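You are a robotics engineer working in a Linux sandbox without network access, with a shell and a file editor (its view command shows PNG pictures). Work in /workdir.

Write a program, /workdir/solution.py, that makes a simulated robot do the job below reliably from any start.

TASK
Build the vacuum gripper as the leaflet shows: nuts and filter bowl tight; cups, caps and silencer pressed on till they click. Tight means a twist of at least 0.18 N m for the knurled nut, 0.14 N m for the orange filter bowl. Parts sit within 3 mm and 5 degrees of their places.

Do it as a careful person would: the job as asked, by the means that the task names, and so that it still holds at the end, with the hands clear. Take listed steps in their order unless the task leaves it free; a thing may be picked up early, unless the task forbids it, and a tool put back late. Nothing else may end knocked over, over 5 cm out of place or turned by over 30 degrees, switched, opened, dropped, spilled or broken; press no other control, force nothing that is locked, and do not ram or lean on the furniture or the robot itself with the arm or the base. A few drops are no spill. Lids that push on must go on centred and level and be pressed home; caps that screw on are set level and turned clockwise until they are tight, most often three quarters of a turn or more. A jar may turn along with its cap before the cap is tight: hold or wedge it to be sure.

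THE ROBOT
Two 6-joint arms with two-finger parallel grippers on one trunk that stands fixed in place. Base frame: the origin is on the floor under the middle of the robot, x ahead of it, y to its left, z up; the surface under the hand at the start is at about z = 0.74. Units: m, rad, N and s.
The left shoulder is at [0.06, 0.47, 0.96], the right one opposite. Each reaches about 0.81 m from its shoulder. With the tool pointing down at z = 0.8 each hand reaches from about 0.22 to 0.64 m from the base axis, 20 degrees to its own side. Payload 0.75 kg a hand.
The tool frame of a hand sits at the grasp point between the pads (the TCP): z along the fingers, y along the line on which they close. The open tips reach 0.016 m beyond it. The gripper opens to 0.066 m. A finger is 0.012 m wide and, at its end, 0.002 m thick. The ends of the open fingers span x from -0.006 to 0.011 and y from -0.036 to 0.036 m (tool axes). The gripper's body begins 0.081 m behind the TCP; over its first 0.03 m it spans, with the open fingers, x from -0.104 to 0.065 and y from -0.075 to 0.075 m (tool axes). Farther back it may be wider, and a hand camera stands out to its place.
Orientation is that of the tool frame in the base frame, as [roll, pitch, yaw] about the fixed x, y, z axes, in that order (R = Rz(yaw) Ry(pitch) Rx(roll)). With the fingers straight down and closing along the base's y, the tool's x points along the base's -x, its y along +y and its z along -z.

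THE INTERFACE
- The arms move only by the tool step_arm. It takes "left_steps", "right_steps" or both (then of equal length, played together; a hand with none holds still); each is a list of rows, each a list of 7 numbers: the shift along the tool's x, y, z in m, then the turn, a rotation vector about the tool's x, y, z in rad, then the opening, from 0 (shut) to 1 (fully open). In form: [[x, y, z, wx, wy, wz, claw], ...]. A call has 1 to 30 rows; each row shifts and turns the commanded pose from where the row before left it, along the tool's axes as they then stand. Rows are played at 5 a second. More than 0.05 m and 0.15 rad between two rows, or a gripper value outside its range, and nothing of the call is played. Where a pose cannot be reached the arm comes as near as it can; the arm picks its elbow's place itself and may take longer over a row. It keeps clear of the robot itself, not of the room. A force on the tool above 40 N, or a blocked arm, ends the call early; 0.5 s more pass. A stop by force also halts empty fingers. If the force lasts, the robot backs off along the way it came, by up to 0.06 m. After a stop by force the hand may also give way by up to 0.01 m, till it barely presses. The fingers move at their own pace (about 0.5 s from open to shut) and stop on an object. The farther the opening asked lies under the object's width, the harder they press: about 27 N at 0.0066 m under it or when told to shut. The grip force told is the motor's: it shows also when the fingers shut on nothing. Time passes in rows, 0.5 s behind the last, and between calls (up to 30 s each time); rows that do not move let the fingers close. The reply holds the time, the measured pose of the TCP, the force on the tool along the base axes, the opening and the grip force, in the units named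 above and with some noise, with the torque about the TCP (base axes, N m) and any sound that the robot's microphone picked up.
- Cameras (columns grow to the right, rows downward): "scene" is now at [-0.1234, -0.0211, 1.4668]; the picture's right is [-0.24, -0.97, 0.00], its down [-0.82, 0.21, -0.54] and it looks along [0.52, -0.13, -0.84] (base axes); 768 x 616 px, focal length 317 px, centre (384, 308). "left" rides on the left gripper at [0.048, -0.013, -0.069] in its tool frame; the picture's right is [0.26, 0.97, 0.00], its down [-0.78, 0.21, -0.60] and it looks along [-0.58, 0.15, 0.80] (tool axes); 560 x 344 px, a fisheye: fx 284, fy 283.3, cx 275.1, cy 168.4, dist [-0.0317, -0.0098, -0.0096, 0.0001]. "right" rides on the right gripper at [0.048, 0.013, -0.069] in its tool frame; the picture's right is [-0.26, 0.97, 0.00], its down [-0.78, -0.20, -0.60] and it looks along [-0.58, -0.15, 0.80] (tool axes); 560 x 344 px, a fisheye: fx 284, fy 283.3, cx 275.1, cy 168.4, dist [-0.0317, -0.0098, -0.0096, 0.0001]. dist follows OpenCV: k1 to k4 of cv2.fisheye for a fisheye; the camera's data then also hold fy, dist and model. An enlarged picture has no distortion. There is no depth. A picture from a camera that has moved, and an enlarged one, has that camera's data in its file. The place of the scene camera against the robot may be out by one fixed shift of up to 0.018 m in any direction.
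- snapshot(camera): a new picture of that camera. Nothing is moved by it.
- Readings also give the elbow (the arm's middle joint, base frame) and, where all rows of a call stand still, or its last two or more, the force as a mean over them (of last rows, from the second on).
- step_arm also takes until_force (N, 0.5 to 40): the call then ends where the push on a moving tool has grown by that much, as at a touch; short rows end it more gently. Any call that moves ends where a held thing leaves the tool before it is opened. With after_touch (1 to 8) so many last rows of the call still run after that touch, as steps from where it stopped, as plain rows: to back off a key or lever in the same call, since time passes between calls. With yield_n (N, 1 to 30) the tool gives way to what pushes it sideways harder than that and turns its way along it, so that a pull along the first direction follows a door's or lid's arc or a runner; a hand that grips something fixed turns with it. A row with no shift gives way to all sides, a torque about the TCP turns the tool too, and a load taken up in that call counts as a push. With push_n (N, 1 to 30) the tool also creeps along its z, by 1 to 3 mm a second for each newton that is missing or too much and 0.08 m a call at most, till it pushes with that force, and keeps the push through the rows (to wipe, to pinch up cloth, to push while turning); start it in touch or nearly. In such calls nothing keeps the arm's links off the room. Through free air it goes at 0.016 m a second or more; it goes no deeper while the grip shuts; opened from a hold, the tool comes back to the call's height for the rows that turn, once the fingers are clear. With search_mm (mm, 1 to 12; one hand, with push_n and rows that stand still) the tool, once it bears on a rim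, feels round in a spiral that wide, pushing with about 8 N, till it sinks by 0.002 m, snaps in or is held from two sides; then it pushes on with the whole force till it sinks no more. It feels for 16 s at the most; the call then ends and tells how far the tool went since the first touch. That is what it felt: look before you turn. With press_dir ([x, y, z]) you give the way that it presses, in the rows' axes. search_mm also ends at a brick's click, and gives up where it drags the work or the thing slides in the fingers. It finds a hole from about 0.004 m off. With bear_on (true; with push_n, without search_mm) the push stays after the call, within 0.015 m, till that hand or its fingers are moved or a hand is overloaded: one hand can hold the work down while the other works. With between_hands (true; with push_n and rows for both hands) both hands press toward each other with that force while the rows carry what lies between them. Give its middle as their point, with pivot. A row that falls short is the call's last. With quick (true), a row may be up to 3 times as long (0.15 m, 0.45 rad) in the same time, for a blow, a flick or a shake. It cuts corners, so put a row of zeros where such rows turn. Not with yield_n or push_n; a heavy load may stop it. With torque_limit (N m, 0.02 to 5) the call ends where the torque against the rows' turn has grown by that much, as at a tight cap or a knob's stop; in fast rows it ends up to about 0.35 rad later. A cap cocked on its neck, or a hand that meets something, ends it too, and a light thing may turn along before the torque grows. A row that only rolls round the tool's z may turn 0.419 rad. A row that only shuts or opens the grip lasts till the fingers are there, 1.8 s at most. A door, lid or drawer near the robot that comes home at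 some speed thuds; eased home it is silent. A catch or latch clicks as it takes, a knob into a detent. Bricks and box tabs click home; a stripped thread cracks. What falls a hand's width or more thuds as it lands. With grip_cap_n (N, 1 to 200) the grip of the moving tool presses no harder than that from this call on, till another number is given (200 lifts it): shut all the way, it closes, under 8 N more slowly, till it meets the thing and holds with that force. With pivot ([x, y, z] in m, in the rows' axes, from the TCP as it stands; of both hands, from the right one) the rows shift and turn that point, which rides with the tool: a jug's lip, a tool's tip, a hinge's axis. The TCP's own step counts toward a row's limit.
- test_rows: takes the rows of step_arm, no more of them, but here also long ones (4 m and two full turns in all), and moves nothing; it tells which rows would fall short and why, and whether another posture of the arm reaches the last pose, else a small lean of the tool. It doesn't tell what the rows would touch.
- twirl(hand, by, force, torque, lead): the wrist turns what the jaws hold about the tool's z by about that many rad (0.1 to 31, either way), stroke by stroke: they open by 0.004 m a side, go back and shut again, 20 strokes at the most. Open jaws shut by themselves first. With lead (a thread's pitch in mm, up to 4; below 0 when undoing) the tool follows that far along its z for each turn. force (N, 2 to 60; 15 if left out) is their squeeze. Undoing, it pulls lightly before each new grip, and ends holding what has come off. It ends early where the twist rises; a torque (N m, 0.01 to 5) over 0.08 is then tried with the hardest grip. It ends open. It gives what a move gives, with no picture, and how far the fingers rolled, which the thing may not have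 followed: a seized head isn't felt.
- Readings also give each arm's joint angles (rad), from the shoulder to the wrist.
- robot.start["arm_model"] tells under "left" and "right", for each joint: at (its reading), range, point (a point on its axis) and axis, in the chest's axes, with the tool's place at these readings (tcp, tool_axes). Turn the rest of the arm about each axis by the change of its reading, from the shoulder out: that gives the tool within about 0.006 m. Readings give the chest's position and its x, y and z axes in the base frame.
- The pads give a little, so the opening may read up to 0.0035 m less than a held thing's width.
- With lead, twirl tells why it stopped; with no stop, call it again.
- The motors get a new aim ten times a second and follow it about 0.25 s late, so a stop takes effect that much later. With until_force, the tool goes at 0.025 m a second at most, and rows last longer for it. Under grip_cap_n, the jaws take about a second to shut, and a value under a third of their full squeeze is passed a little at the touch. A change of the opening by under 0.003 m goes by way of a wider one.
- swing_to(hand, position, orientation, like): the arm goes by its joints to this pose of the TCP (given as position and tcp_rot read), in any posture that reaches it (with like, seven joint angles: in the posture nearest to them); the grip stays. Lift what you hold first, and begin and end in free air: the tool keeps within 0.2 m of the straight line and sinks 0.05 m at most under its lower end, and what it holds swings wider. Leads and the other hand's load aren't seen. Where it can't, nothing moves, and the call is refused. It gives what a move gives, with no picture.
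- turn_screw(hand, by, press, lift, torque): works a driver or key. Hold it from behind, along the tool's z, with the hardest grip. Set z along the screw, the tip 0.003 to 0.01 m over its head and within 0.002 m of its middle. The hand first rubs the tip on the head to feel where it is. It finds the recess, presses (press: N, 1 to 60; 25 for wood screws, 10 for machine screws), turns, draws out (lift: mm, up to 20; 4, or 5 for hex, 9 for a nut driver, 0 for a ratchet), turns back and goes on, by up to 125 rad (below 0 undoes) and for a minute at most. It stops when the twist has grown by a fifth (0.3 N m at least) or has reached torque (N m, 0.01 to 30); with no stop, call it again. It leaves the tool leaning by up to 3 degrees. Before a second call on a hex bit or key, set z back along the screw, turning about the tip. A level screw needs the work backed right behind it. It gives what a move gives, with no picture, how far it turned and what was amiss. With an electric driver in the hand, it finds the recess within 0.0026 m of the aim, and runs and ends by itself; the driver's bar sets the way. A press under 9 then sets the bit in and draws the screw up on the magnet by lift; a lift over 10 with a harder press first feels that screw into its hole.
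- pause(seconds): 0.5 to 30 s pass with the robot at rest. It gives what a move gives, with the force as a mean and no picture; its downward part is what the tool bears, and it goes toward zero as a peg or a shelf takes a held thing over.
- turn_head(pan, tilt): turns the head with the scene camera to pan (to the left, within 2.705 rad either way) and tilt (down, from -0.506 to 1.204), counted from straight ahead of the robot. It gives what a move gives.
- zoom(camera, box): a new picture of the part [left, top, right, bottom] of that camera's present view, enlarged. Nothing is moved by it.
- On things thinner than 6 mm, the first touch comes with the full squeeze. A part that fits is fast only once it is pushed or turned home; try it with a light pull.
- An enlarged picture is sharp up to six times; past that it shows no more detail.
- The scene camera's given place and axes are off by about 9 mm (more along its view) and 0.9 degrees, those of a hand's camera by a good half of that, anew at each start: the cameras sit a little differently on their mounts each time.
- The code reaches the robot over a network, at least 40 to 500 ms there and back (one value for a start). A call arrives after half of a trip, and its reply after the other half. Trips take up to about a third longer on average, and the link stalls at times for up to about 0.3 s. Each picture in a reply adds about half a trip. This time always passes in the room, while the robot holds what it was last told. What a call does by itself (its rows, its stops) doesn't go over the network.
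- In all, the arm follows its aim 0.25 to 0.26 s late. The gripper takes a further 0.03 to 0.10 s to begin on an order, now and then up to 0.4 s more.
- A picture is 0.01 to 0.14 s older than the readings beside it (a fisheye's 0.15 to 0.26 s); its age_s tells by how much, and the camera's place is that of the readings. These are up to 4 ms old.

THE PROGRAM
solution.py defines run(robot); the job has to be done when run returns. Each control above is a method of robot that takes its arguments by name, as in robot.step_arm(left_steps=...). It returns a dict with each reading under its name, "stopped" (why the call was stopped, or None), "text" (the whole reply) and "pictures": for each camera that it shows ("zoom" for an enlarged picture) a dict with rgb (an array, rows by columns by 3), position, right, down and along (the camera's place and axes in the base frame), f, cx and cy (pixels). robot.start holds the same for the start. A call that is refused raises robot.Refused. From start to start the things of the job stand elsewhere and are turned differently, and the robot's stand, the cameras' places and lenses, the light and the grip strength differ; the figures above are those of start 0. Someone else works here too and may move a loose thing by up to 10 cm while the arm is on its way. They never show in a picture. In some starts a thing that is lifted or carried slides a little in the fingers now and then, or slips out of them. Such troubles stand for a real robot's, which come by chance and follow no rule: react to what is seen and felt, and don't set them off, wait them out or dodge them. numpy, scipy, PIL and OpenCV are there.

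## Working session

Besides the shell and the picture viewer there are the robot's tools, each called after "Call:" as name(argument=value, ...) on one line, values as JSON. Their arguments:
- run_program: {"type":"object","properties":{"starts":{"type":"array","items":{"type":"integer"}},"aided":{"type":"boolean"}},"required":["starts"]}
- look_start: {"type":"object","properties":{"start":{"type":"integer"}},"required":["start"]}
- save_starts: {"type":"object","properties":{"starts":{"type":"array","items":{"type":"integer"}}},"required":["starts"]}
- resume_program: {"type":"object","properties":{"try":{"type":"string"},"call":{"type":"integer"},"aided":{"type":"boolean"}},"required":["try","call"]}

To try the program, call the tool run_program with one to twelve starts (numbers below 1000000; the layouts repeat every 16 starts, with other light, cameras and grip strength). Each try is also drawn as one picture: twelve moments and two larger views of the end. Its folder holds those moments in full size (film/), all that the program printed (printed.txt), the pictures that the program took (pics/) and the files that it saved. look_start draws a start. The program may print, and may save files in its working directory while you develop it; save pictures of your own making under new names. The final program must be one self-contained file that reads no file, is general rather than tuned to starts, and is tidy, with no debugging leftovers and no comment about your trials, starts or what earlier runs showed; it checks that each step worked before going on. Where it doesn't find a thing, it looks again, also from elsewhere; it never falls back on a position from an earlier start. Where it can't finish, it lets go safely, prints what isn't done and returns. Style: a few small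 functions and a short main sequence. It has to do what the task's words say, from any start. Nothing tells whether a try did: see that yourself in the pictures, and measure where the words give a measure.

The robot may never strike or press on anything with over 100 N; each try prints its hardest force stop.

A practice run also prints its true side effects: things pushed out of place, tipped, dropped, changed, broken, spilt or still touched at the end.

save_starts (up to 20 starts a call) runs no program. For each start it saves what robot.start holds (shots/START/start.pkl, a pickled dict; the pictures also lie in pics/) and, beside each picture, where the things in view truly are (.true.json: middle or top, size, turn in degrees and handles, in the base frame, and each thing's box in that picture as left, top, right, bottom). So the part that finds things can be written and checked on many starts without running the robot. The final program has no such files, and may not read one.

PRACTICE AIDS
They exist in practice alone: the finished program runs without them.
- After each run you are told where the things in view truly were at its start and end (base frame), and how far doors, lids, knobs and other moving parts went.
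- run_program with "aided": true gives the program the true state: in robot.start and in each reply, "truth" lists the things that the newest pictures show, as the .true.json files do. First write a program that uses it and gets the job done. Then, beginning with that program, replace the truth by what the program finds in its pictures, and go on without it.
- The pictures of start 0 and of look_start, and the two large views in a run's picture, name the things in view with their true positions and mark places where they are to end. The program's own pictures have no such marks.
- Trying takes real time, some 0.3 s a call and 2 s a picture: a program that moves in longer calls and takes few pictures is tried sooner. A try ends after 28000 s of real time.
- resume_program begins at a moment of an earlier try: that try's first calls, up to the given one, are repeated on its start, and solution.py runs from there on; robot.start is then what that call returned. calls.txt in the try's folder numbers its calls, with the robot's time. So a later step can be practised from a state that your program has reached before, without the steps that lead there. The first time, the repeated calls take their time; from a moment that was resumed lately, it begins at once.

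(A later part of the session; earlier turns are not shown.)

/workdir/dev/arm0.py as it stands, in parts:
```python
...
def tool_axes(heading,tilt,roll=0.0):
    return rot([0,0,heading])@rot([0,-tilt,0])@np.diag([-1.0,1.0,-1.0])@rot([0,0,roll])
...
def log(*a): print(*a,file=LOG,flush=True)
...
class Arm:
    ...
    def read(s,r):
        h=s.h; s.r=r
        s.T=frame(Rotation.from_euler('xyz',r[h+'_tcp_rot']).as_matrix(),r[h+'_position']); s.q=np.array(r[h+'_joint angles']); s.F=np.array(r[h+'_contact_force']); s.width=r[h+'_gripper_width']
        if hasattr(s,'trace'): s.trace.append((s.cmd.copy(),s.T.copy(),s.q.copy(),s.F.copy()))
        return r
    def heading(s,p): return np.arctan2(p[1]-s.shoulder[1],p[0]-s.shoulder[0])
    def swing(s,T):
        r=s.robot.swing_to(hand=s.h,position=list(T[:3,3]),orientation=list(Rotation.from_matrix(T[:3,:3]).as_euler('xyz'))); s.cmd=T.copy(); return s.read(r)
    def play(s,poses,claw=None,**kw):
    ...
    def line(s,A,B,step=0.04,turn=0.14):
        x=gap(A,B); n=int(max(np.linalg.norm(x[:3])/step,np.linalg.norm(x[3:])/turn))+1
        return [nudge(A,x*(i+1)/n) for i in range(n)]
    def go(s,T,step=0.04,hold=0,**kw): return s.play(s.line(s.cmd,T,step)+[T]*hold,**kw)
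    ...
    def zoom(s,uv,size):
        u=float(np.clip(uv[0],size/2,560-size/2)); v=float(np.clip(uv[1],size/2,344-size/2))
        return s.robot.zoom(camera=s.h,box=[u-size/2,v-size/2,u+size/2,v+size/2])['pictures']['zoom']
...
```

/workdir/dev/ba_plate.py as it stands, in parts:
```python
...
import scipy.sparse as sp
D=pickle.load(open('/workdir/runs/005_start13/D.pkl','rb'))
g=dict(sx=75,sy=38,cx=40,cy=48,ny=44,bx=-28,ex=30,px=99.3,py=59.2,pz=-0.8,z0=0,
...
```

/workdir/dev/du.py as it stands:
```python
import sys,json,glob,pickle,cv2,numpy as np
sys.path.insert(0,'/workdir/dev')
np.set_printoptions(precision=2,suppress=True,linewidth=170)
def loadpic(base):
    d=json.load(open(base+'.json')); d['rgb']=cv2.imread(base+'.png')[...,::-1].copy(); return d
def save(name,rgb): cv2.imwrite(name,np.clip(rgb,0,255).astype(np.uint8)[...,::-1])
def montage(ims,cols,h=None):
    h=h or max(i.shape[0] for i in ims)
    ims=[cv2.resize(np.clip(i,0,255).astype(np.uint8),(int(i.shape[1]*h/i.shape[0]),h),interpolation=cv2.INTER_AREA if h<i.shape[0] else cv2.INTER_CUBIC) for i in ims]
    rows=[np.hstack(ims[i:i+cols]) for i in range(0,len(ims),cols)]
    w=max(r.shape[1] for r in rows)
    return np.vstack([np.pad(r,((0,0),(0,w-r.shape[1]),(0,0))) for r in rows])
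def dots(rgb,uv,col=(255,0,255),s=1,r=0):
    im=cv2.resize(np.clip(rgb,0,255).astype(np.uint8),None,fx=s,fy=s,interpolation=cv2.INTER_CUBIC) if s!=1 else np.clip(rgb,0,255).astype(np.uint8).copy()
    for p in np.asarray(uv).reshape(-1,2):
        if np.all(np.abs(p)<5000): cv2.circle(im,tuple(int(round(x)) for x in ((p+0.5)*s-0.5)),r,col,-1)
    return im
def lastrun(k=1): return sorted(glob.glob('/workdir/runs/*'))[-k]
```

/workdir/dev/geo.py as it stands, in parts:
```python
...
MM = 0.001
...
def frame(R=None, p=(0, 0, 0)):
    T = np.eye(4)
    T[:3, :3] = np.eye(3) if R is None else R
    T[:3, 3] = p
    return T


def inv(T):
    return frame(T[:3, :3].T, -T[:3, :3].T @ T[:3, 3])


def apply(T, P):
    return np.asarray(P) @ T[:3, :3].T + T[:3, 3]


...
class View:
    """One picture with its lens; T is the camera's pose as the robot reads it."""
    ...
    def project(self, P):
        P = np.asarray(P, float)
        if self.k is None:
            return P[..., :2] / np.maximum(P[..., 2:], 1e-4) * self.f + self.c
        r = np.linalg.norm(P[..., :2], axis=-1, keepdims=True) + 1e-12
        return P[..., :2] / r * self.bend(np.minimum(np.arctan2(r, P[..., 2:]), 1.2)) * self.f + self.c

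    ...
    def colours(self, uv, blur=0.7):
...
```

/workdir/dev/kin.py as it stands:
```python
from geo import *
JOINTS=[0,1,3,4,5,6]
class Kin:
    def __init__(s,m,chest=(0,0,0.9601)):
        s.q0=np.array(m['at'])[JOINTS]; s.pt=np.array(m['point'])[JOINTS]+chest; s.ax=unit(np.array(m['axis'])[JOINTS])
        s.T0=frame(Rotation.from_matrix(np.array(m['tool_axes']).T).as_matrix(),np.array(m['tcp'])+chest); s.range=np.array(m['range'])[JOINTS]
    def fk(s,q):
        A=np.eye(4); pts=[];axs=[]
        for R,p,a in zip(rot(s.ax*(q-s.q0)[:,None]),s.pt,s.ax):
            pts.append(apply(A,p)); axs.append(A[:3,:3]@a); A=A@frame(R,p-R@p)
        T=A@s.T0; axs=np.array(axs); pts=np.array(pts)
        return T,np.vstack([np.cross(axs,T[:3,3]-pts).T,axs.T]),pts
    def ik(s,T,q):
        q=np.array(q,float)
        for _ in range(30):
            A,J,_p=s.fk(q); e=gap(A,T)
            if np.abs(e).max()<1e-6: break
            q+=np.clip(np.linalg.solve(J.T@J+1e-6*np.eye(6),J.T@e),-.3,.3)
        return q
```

```bash
cd /workdir; d=$(ls -d runs/* | tail -1); cat $d/log.txt
```

```text
   drift [-0.1  0.  -0.3]
   down 0.005 [ 0.3   0.1   1.2  -0.23 -1.78 -0.19  0.19 -0.03 -0.41]
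   down 0.01 [ 0.2   0.    0.6   0.13 -1.8   1.94 -1.34 -2.13  0.9 ]
   down 0.02 [ 0.8   0.7   0.5   0.31  1.6  -4.21 -1.32  0.62  0.97]
   drift [-0.1 -0.1 -0.6]
   down 0.005 [ 0.7   0.5   2.3  -0.19 -0.01 -7.67  0.16  6.68 -0.32]
   down 0.01 [ 0.8   0.6   1.6  -0.18  1.81 -9.05  0.26  7.25 -0.46]
   down 0.02 [  1.7    1.3    1.4   -0.18   4.36 -12.45  -0.11   5.08   0.5 ]
uni4 mean [ 0.06  2.79  5.93  1.57 -4.47 -9.32  6.78  4.93  0.88] sd [ 1.18  1.01  0.89  1.8   4.78 10.95  2.29  6.65  3.2 ]
   drift [ 0.  -0.2 -0.4]
   down 0.005 [ 0.7   0.3   2.9  -0.47 -0.63 -8.86  0.31  9.49 -0.65]
   down 0.01 [  0.6   -0.2    1.1   -1.02   2.84 -10.78   0.74  12.94  -1.48]
   down 0.02 [ 0.7   0.2   3.1  -0.23 -1.97 -7.09 -0.98  9.07  0.26]
   drift [ 0.  -0.3 -0.5]
   down 0.005 [-0.4   0.    2.    0.49 -3.84  0.39 -0.26  3.45  0.58]
   down 0.01 [ 0.    0.1   2.9   0.86 -4.97  0.02 -3.13  2.96  2.78]
   down 0.02 [ 0.9   0.4   2.1   0.15  0.47 -8.32 -2.67  7.85  1.83]
unislow mean [-1.4   2.74  4.94  3.2  -7.96  0.68  6.11 -1.25  2.05] sd [0.61 0.83 1.14 1.11 1.74 5.03 3.   1.7  2.39]
   drift [0.2 0.1 0.2]
   down 0.005 [ 0.3   0.2   3.2  -0.1  -4.32 -1.86  0.06  3.18 -0.13]
   down 0.01 [ 0.2   0.4   5.5   0.29 -9.9   2.07 -0.14  0.82  0.33]
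   down 0.02 [  0.     0.4    7.3    0.69 -14.83   5.87  -0.94  -0.04   2.09]
   drift [0.1 0.1 0.5]
   down 0.005 [ 1.    1.    5.6  -0.19 -5.47 -6.99  1.24  5.45 -2.84]
   down 0.01 [  1.8    1.7   10.8    0.56 -10.79 -13.44  -2.15  12.24   0.08]
   down 0.02 [  3.     3.3   14.     1.39 -11.58 -21.01  -3.3   13.61   2.51]
d2 mean [-1.03 -1.   -4.65 -0.48  5.55  2.79  1.78  0.65 -0.62] sd [ 1.29  1.16  4.04  0.7   6.11 10.11  0.81  5.7   1.37]
   drift [-0.2 -0.1 -0.4]
   down 0.005 [ 0.5   0.4   3.9  -0.07 -5.14 -2.07  0.04  2.22 -0.13]
   down 0.01 [  1.     0.6    7.5   -0.4  -10.74  -2.25   0.25   2.99  -0.61]
   down 0.02 [  1.5    1.3    9.8    0.29 -13.61  -3.17  -1.44   1.78   1.05]
   drift [-0.1 -0.1 -0.2]
   down 0.005 [ 0.1   0.2   3.2  -0.16 -7.64  5.45  1.24 -4.81 -2.82]
   down 0.01 [  0.5    0.3    6.7   -0.52 -14.45   8.02   1.47  -6.57  -3.34]
   down 0.02 [  0.4    0.5    9.8   -0.12 -21.73  12.56   1.29  -8.83  -2.95]
d1 mean [-1.46  0.21 -3.92  0.86  5.99 -0.16  3.93  1.99 -0.55] sd [0.94 1.09 2.87 1.03 4.51 7.34 0.67 4.23 2.74]
   drift [0.3 0.2 0.4]
   down 0.005 [ 1.    1.1   5.7   0.25 -7.26 -3.01 -0.17  0.28  0.24]
   down 0.01 [  2.     1.7    9.4   -0.17 -12.3   -3.89   0.07  -1.82  -0.39]
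   down 0.02 [  2.6    2.6   15.7    0.31 -22.64  -3.01  -0.18  -2.34   0.06]
   drift [0.2 0.  0.4]
   down 0.005 [ 1.5   1.2   6.3  -0.43 -5.16 -9.28  1.04  5.44 -0.14]
   down 0.01 [  2.3    1.9   10.3   -0.27 -10.09 -11.61   0.25   5.7   -0.36]
   down 0.02 [  2.3    2.4   13.1    0.56 -14.99 -10.72  -0.79   5.7    1.98]
d2s mean [-2.74 -1.34 -8.55  0.17  9.89  5.39  4.98  2.89 -2.16] sd [0.98 1.13 2.99 1.44 3.05 8.65 2.97 5.74 3.63]
```

```bash
cd /workdir; cat > solution.py <<'EOF'
import sys; sys.path.insert(0,'/workdir/dev')
from arm0 import *
from kin import *
def run(robot):
    a=Arm(robot,'right'); K=Kin(robot.start['arm_model']['right']); l=Arm(robot,'left'); l.swing(frame(tool_axes(0,0),[0.33,0.47,1.0]))
    p=np.array([0.52,-0.05,0.87]); T0=frame(tool_axes(a.heading(p),0.45),p); a.go(T0,hold=2)
    q0=K.ik(T0,a.q[JOINTS]); out=[]; qc=q0.copy()
    for j,step,n in ((0,0.002,8),(1,0.006,8),(2,0.005,8),(3,0.003,6),(4,0.003,6)):
        for sg in (1,-1):
            for i in range(n):
                qc[j]+=sg*step; a.play([K.fk(qc)[0]]); q=K.ik(a.T,a.q[JOINTS]); J=K.fk(q)[1]
                tau=J.T@np.r_[a.F,a.r['right_ft_torque']]
                log(j,np.round((qc[j]-q0[j])*1000),'read',np.round((a.q[JOINTS]-q0)*1000),'pos',(a.T[:3,3]-p)*1000,'tau',tau[j].round(2))
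    robot.turn_head(pan=-0.3,tilt=0.6)
    for roll,tilt in ((0,0),(np.pi/2,0),(-np.pi/2,0),(0,-0.9)):
        T=frame(tool_axes(-0.3,tilt,roll),[0.33,-0.14,1.08] if tilt==0 else [0.25,-0.12,1.05]); a.swing(T); a.read(robot.pause(seconds=0.6))
        v=View(robot.snapshot(camera='scene')['pictures']['scene']) if not out else v
        u=v.project(apply(inv(v.T),apply(a.T,[0,0,-0.07]))); s=90
        out.append((a.T,robot.zoom(camera='scene',box=[u[0]-s,u[1]-s*.8,u[0]+s,u[1]+s*.8])['pictures']['zoom']))
    a.swing(frame(tool_axes(0,0),[0.40,-0.06,1.0])); a.read(robot.pause(seconds=0.6))
    for T in (frame(tool_axes(-np.pi/2,0.95),[0.40,0.12,1.09]),):
        l.swing(T); l.read(robot.pause(seconds=0.6))
        for roll in (0,np.pi/2):
            a.go(frame(tool_axes(0,0,roll),[0.40,-0.06,1.0]),hold=3); out.append((a.T,l.zoom((275,172),340)))
    pickle.dump(out,open('D.pkl','wb'))
EOF
```

```text
(no output)
```

Call:
run_program(starts=[13], aided=true)

```text
start 13: the program ran to its end; ended at 102 s after 96 calls; force stops 0; side effects: none; picture: runs/008_start13/film.png
truly, at the start (base frame, m): blue spacer middle [0.479, 0.291, 0.756], turned -48.0 degrees; blue spacer middle [0.398, 0.085, 0.756], turned -51.0 degrees; blue spacer middle [0.58, 0.157, 0.756], turned 32.0 degrees; blue spacer middle [0.368, -0.027, 0.756], turned 173.0 degrees; filter cartridge middle [0.29, 0.142, 0.761], turned 7.0 degrees; knurled nut middle [0.334, 0.318, 0.754], turned 40.0 degrees; suction cup middle [0.353, -0.1, 0.761], turned 78.0 degrees; knurled nut middle [0.532, 0.326, 0.754], turned 113.0 degrees; suction cup middle [0.595, -0.244, 0.761], turned 74.0 degrees; knurled nut middle [0.456, 0.204, 0.754], turned -53.0 degrees; suction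 cup middle [0.525, -0.247, 0.761], turned 85.0 degrees; knurled nut middle [0.397, 0.28, 0.754], turned -30.0 degrees; suction cup middle [0.341, -0.296, 0.761], turned -95.0 degrees; red blanking cap middle [0.685, -0.283, 0.748], turned -76.0 degrees; red blanking cap middle [0.588, -0.347, 0.756], turned 45.0 degrees; orange filter bowl middle [0.555, 0.265, 0.764], turned -179.0 degrees
truly, at the end (base frame, m): blue spacer middle [0.479, 0.291, 0.756], turned -48.0 degrees; blue spacer middle [0.398, 0.085, 0.756], turned -51.0 degrees; blue spacer middle [0.58, 0.157, 0.756], turned 32.0 degrees; blue spacer middle [0.368, -0.027, 0.756], turned 173.0 degrees; filter cartridge middle [0.29, 0.142, 0.761], turned 7.0 degrees; knurled nut middle [0.334, 0.318, 0.754], turned 40.0 degrees; suction cup middle [0.353, -0.1, 0.761], turned 78.0 degrees; knurled nut middle [0.532, 0.326, 0.754], turned 113.0 degrees; suction cup middle [0.595, -0.244, 0.761], turned 74.0 degrees; knurled nut middle [0.456, 0.204, 0.754], turned -53.0 degrees; suction cup middle [0.525, -0.247, 0.761], turned 85.0 degrees; knurled nut middle [0.397, 0.28, 0.754], turned -30.0 degrees; suction cup middle [0.341, -0.296, 0.761], turned -95.0 degrees; red blanking cap middle [0.685, -0.283, 0.748], turned -76.0 degrees; red blanking cap middle [0.588, -0.347, 0.756], turned 45.0 degrees; orange filter bowl middle [0.555, 0.265, 0.764], turned -179.0 degrees
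```

```bash
cd /workdir; d=$(ls -d runs/* | tail -1); cat $d/log.txt | sed 's/  */ /g'; cat > /tmp/m.py <<'EOF'
import sys; sys.path.insert(0,'/workdir/dev')
from du import *
D=pickle.load(open(lastrun()+'/D.pkl','rb'))
save('/tmp/a.png',montage([(p['rgb']/255.)**0.6*255 for T,p in D],3,480))
EOF
python3 /tmp/m.py
```

```text
0 2.0 read [ 2. -11. 13. 0. 2. 4.] pos [-2.6 -1.1 2.2] tau -0.34
0 4.0 read [ 2. -9. 10. 0. 2. 4.] pos [-2.3 -0.3 1.9] tau 0.33
0 6.0 read [ 2. -9. 8. 7. 2. -2.] pos [-3.1 0.5 2. ] tau 0.32
0 8.0 read [ 4. -9. 8. 7. 2. -2.] pos [-3.6 1.4 2. ] tau -0.15
0 10.0 read [ 7. -7. 8. 7. 2. -1.] pos [-4.9 3.2 2.1] tau -0.08
0 12.0 read [ 7. -7. 8. 7. 2. -1.] pos [-4.9 3.4 2. ] tau -0.48
0 14.0 read [10. -6. 8. 7. 2. -1.] pos [-6.2 4.5 0.9] tau -0.5
0 16.0 read [12. -6. 4. 7. 4. -1.] pos [-7. 5.2 1.2] tau 0.15
0 14.0 read [14. -4. 3. 7. 6. -1.] pos [-7.5 6.1 1. ] tau 0.32
0 12.0 read [14. -4. 1. 7. 6. -2.] pos [-7.4 6.2 1.3] tau 0.19
0 10.0 read [12. -2. -3. 7. 8. -6.] pos [-6. 5.8 1.7] tau 0.2
0 8.0 read [ 9. -2. -3. 7. 8. -6.] pos [-5.4 4.7 1.3] tau -0.23
0 6.0 read [ 7. -2. -3. 9. 8. -6.] pos [-4.1 3.6 1.1] tau 0.28
0 4.0 read [ 7. -2. -3. 9. 8. -6.] pos [-4. 3.7 1. ] tau -0.12
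0 2.0 read [ 2. -2. -3. 10. 8. -8.] pos [-2.4 2.1 1.2] tau 0.21
0 0.0 read [ 2. -0. -3. 10. 8. -8.] pos [-2.2 1.9 1.1] tau 0.42
1 6.0 read [ 2. -0. -3. 7. 4. -1.] pos [-1.4 1.5 0.9] tau -1.8
1 12.0 read [ 0. 3. -1. 9. 1. -4.] pos [-1.1 1.2 -1.6] tau -1.52
1 18.0 read [ 0. 15. -1. 5. 6. -4.] pos [-2.3 -0.7 -8.9] tau 1.01
1 24.0 read [ 0. 17. -1. 5. -1. -4.] pos [-1.1 0.2 -9.4] tau -1.43
1 30.0 read [ 0. 19. 1. 7. -5. -4.] pos [ -1.8 0.2 -11.6] tau -2.94
1 36.0 read [ 0. 28. 3. 7. 6. -4.] pos [ -4. -2.1 -18.5] tau 0.73
1 42.0 read [ 0. 31. 1. 7. 2. -4.] pos [ -3.8 -1.7 -20.7] tau -0.91
1 48.0 read [ 0. 43. 1. 9. 4. -4.] pos [ -4.9 -2.6 -27.3] tau 1.58
1 42.0 read [ 0. 43. -3. 9. 9. -4.] pos [ -4.8 -2.5 -26.7] tau 0.89
1 36.0 read [ 0. 43. -6. 9. 9. -4.] pos [ -4.1 -2.2 -25.6] tau 1.15
1 30.0 read [ 0. 43. -6. 3. 9. -4.] pos [ -3.4 -2.5 -25.4] tau 0.11
1 24.0 read [ 0. 43. -6. 2. 8. -2.] pos [ -3. -2.3 -25. ] tau 0.32
1 18.0 read [ 0. 43. -6. 2. 9. -2.] pos [ -3.2 -2.6 -24.9] tau 2.23
1 12.0 read [ 0. 40. -6. 3. 4. -2.] pos [ -2.4 -1.5 -22.9] tau 1.24
1 6.0 read [ 0. 31. -6. 7. 2. -4.] pos [ -2.2 -0.4 -17.6] tau -0.5
1 0.0 read [ 0. 29. -4. 7. 6. -4.] pos [ -2.3 -0.9 -16.8] tau 3.82
2 5.0 read [ 0. 28. -4. 7. 6. -4.] pos [ -2.2 -0.9 -16.4] tau -1.39
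2 10.0 read [ 0. 26. -1. 9. 4. -4.] pos [ -2.9 -1.3 -15.7] tau -4.46
2 15.0 read [ 0. 24. 8. 3. 2. -4.] pos [ -3.7 -2.9 -17.5] tau -2.52
2 20.0 read [-3. 22. 11. 10. 2. -9.] pos [ -4.3 -4. -18.7] tau -4.18
2 25.0 read [-3. 22. 16. 5. 2. -8.] pos [ -4.7 -5.6 -20.1] tau -3.76
2 30.0 read [-3. 22. 20. 5. 8. -8.] pos [ -5.8 -6.5 -21.3] tau -0.17
2 35.0 read [-3. 22. 30. 5. 1. -6.] pos [ -7.3 -8. -25. ] tau -4.38
2 40.0 read [-3. 21. 32. 10. 1. -8.] pos [ -8.3 -7.5 -25. ] tau -3.39
2 35.0 read [-3. 21. 34. 9. 6. -6.] pos [ -8.7 -8.6 -25.2] tau -1.36
2 30.0 read [-3. 21. 32. 7. 4. -4.] pos [ -8.2 -8.2 -24.4] tau 2.71
2 25.0 read [-2. 19. 27. 2. 8. -2.] pos [ -7.1 -8. -22.4] tau 1.69
2 20.0 read [-2. 19. 18. 2. 6. -2.] pos [ -4.8 -6.2 -18.8] tau 2.52
2 15.0 read [-2. 19. 11. 3. 11. -2.] pos [ -4.1 -5.2 -16.6] tau 2.91
2 10.0 read [-2. 19. 4. 3. 4. -2.] pos [ -2.1 -3.2 -13.8] tau -1.24
2 5.0 read [-2. 17. 4. 3. 8. -2.] pos [ -2.6 -3.6 -13.8] tau 2.14
2 0.0 read [-2. 17. 3. 7. 4. -2.] pos [ -1.8 -2.5 -12.5] tau -1.07
3 3.0 read [-2. 17. 3. 7. 4. -2.] pos [ -1.7 -2.4 -12.1] tau -0.09
3 6.0 read [-2. 17. 3. 7. 2. -2.] pos [ -1.8 -2.4 -12. ] tau -0.08
3 9.0 read [-2. 17. 3. 12. -1. -2.] pos [ -1.7 -1.2 -11.2] tau -0.16
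3 12.0 read [-2. 15. 3. 14. -1. -2.] pos [ -1.7 -1.1 -11. ] tau -0.06
3 15.0 read [-2. 15. 3. 17. 4. -2.] pos [ -2.9 -1.3 -11.3] tau -0.05
3 18.0 read [-2. 15. 3. 17. 4. -2.] pos [ -2.8 -1.1 -10.9] tau 0.03
3 15.0 read [-2. 15. 1. 17. 6. -2.] pos [ -2.7 -1. -10.4] tau -0.06
3 12.0 read [-2. 15. 1. 17. 6. -2.] pos [ -2.7 -1. -10.1] tau -0.15
3 9.0 read [-2. 15. 1. 17. 6. -2.] pos [-2.6 -0.9 -9.8] tau -0.22
3 6.0 read [-2. 15. -4. 12. 9. -1.] pos [-1.6 -1.1 -8.2] tau 0.02
3 3.0 read [-2. 14. -4. 9. 9. -1.] pos [-1.2 -1.1 -7.8] tau 0.1
3 -0.0 read [-2. 14. -6. 9. 9. -1.] pos [-0.9 -0.8 -7.6] tau 0.13
4 3.0 read [-2. 14. -6. 9. 8. -4.] pos [-0.7 -0.5 -7.3] tau -1.52
4 6.0 read [-2. 14. -6. 9. 8. -4.] pos [-0.6 -0.4 -7.2] tau -2.39
4 9.0 read [-2. 14. -3. 9. 6. -4.] pos [-1. -1. -8.2] tau -2.0
4 12.0 read [-2. 14. 1. 9. 8. -4.] pos [-2.3 -1.8 -9.5] tau -1.37
4 15.0 read [-2. 14. 1. 9. 9. -4.] pos [-2.6 -2. -9.5] tau -2.04
4 18.0 read [-2. 14. 1. 9. 11. -4.] pos [-2.8 -2.2 -9.6] tau -2.09
4 15.0 read [-2. 12. 3. 9. 11. -4.] pos [-2.8 -2.5 -9.6] tau -1.4
4 12.0 read [-2. 12. 3. 9. 15. -4.] pos [-3.3 -2.9 -9.8] tau 0.57
4 9.0 read [-2. 12. -4. 9. 20. -4.] pos [-3. -2.3 -7.9] tau 1.87
4 6.0 read [-2. 12. -6. 3. 13. -1.] pos [-0.9 -1.7 -6.3] tau -1.35
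4 3.0 read [-2. 12. -6. 3. 13. -1.] pos [-0.9 -1.7 -6.2] tau 0.56
4 0.0 read [-2. 12. -6. 3. 6. -1.] pos [ 0.1 -0.8 -5.3] tau -1.25
```

View /tmp/a.png

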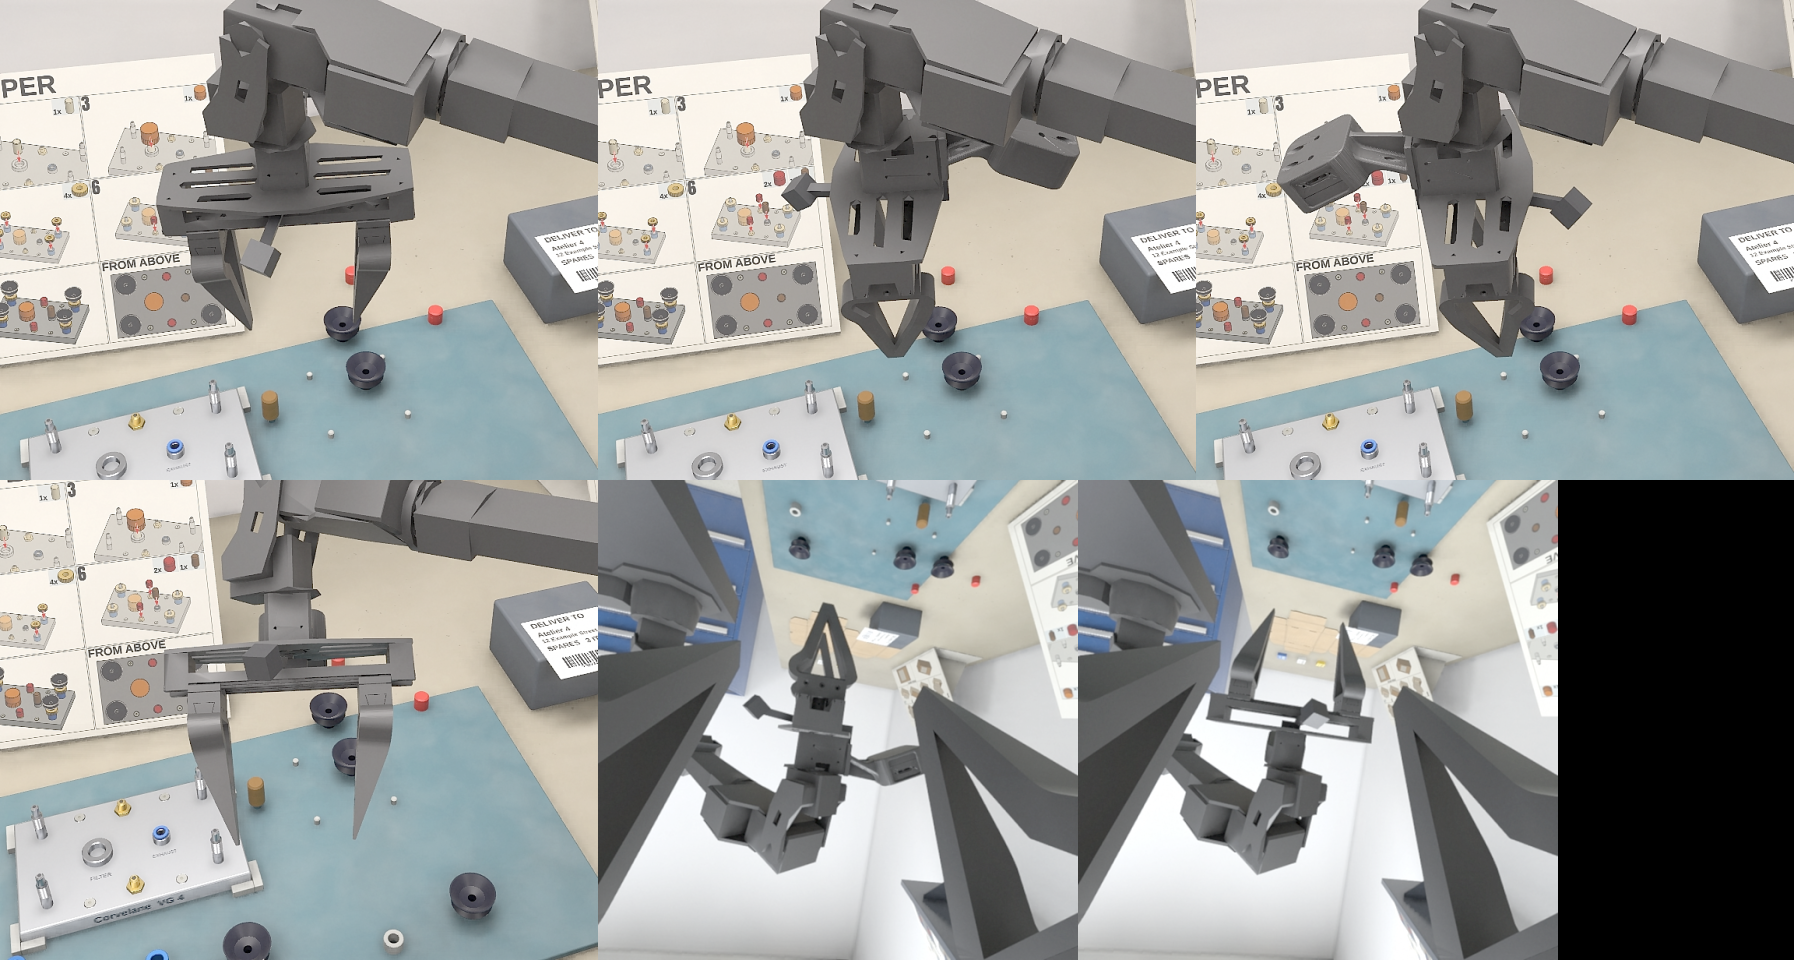

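```bash
cd /workdir; cat > /tmp/m.py <<'EOF'
import sys; sys.path.insert(0,'/workdir/dev')
from du import *
from geo import *
D=pickle.load(open('/workdir/runs/008_start13/D.pkl','rb'))
ims=[]
for k,ax,lim in ((4,0,(-130,90)),(5,1,(-110,110)),(2,0,(-130,90))):
    T,p=D[k]; v=View(p); a=np.arange(*lim,0.4)*MM; z=np.arange(-230,40,0.4)*MM; A,Z=np.meshgrid(a,z); P=np.zeros(A.shape+(3,)); P[...,ax]=A; P[...,2]=Z
    im=np.ascontiguousarray((v.colours(v.project(apply(inv(v.T)@T,P)))/255)**0.6*255)
    for g in range(-220,120,20):
        x=int((g-lim[0])/0.4); y=int((g+230)/0.4); cv2.line(im,(x,0),(x,999),(255,0,0) if g==0 else (255,200,0),1); cv2.line(im,(0,y),(999,y),(255,0,0) if g==0 else (255,200,0),1)
        cv2.putText(im,str(g),(x+2,12),0,.4,(0,0,255)); cv2.putText(im,str(g),(2,y-2),0,.4,(0,0,255))
    ims.append(im)
save('/tmp/a.png',montage(ims,3))
D=pickle.load(open('/workdir/runs/005_start13/D.pkl','rb'))
save('/tmp/b.png',montage([(D['fingers'][i][3]['rgb']/255.)**0.6*255 for i in (1,2,5,6)],2))
print([f[1] for f in D['fingers']])
EOF
python3 /tmp/m.py
```

```text
[0.0659, 0.04, 0.0202, 0.0, 0.0659, 0.04, 0.0202, 0.0]
```

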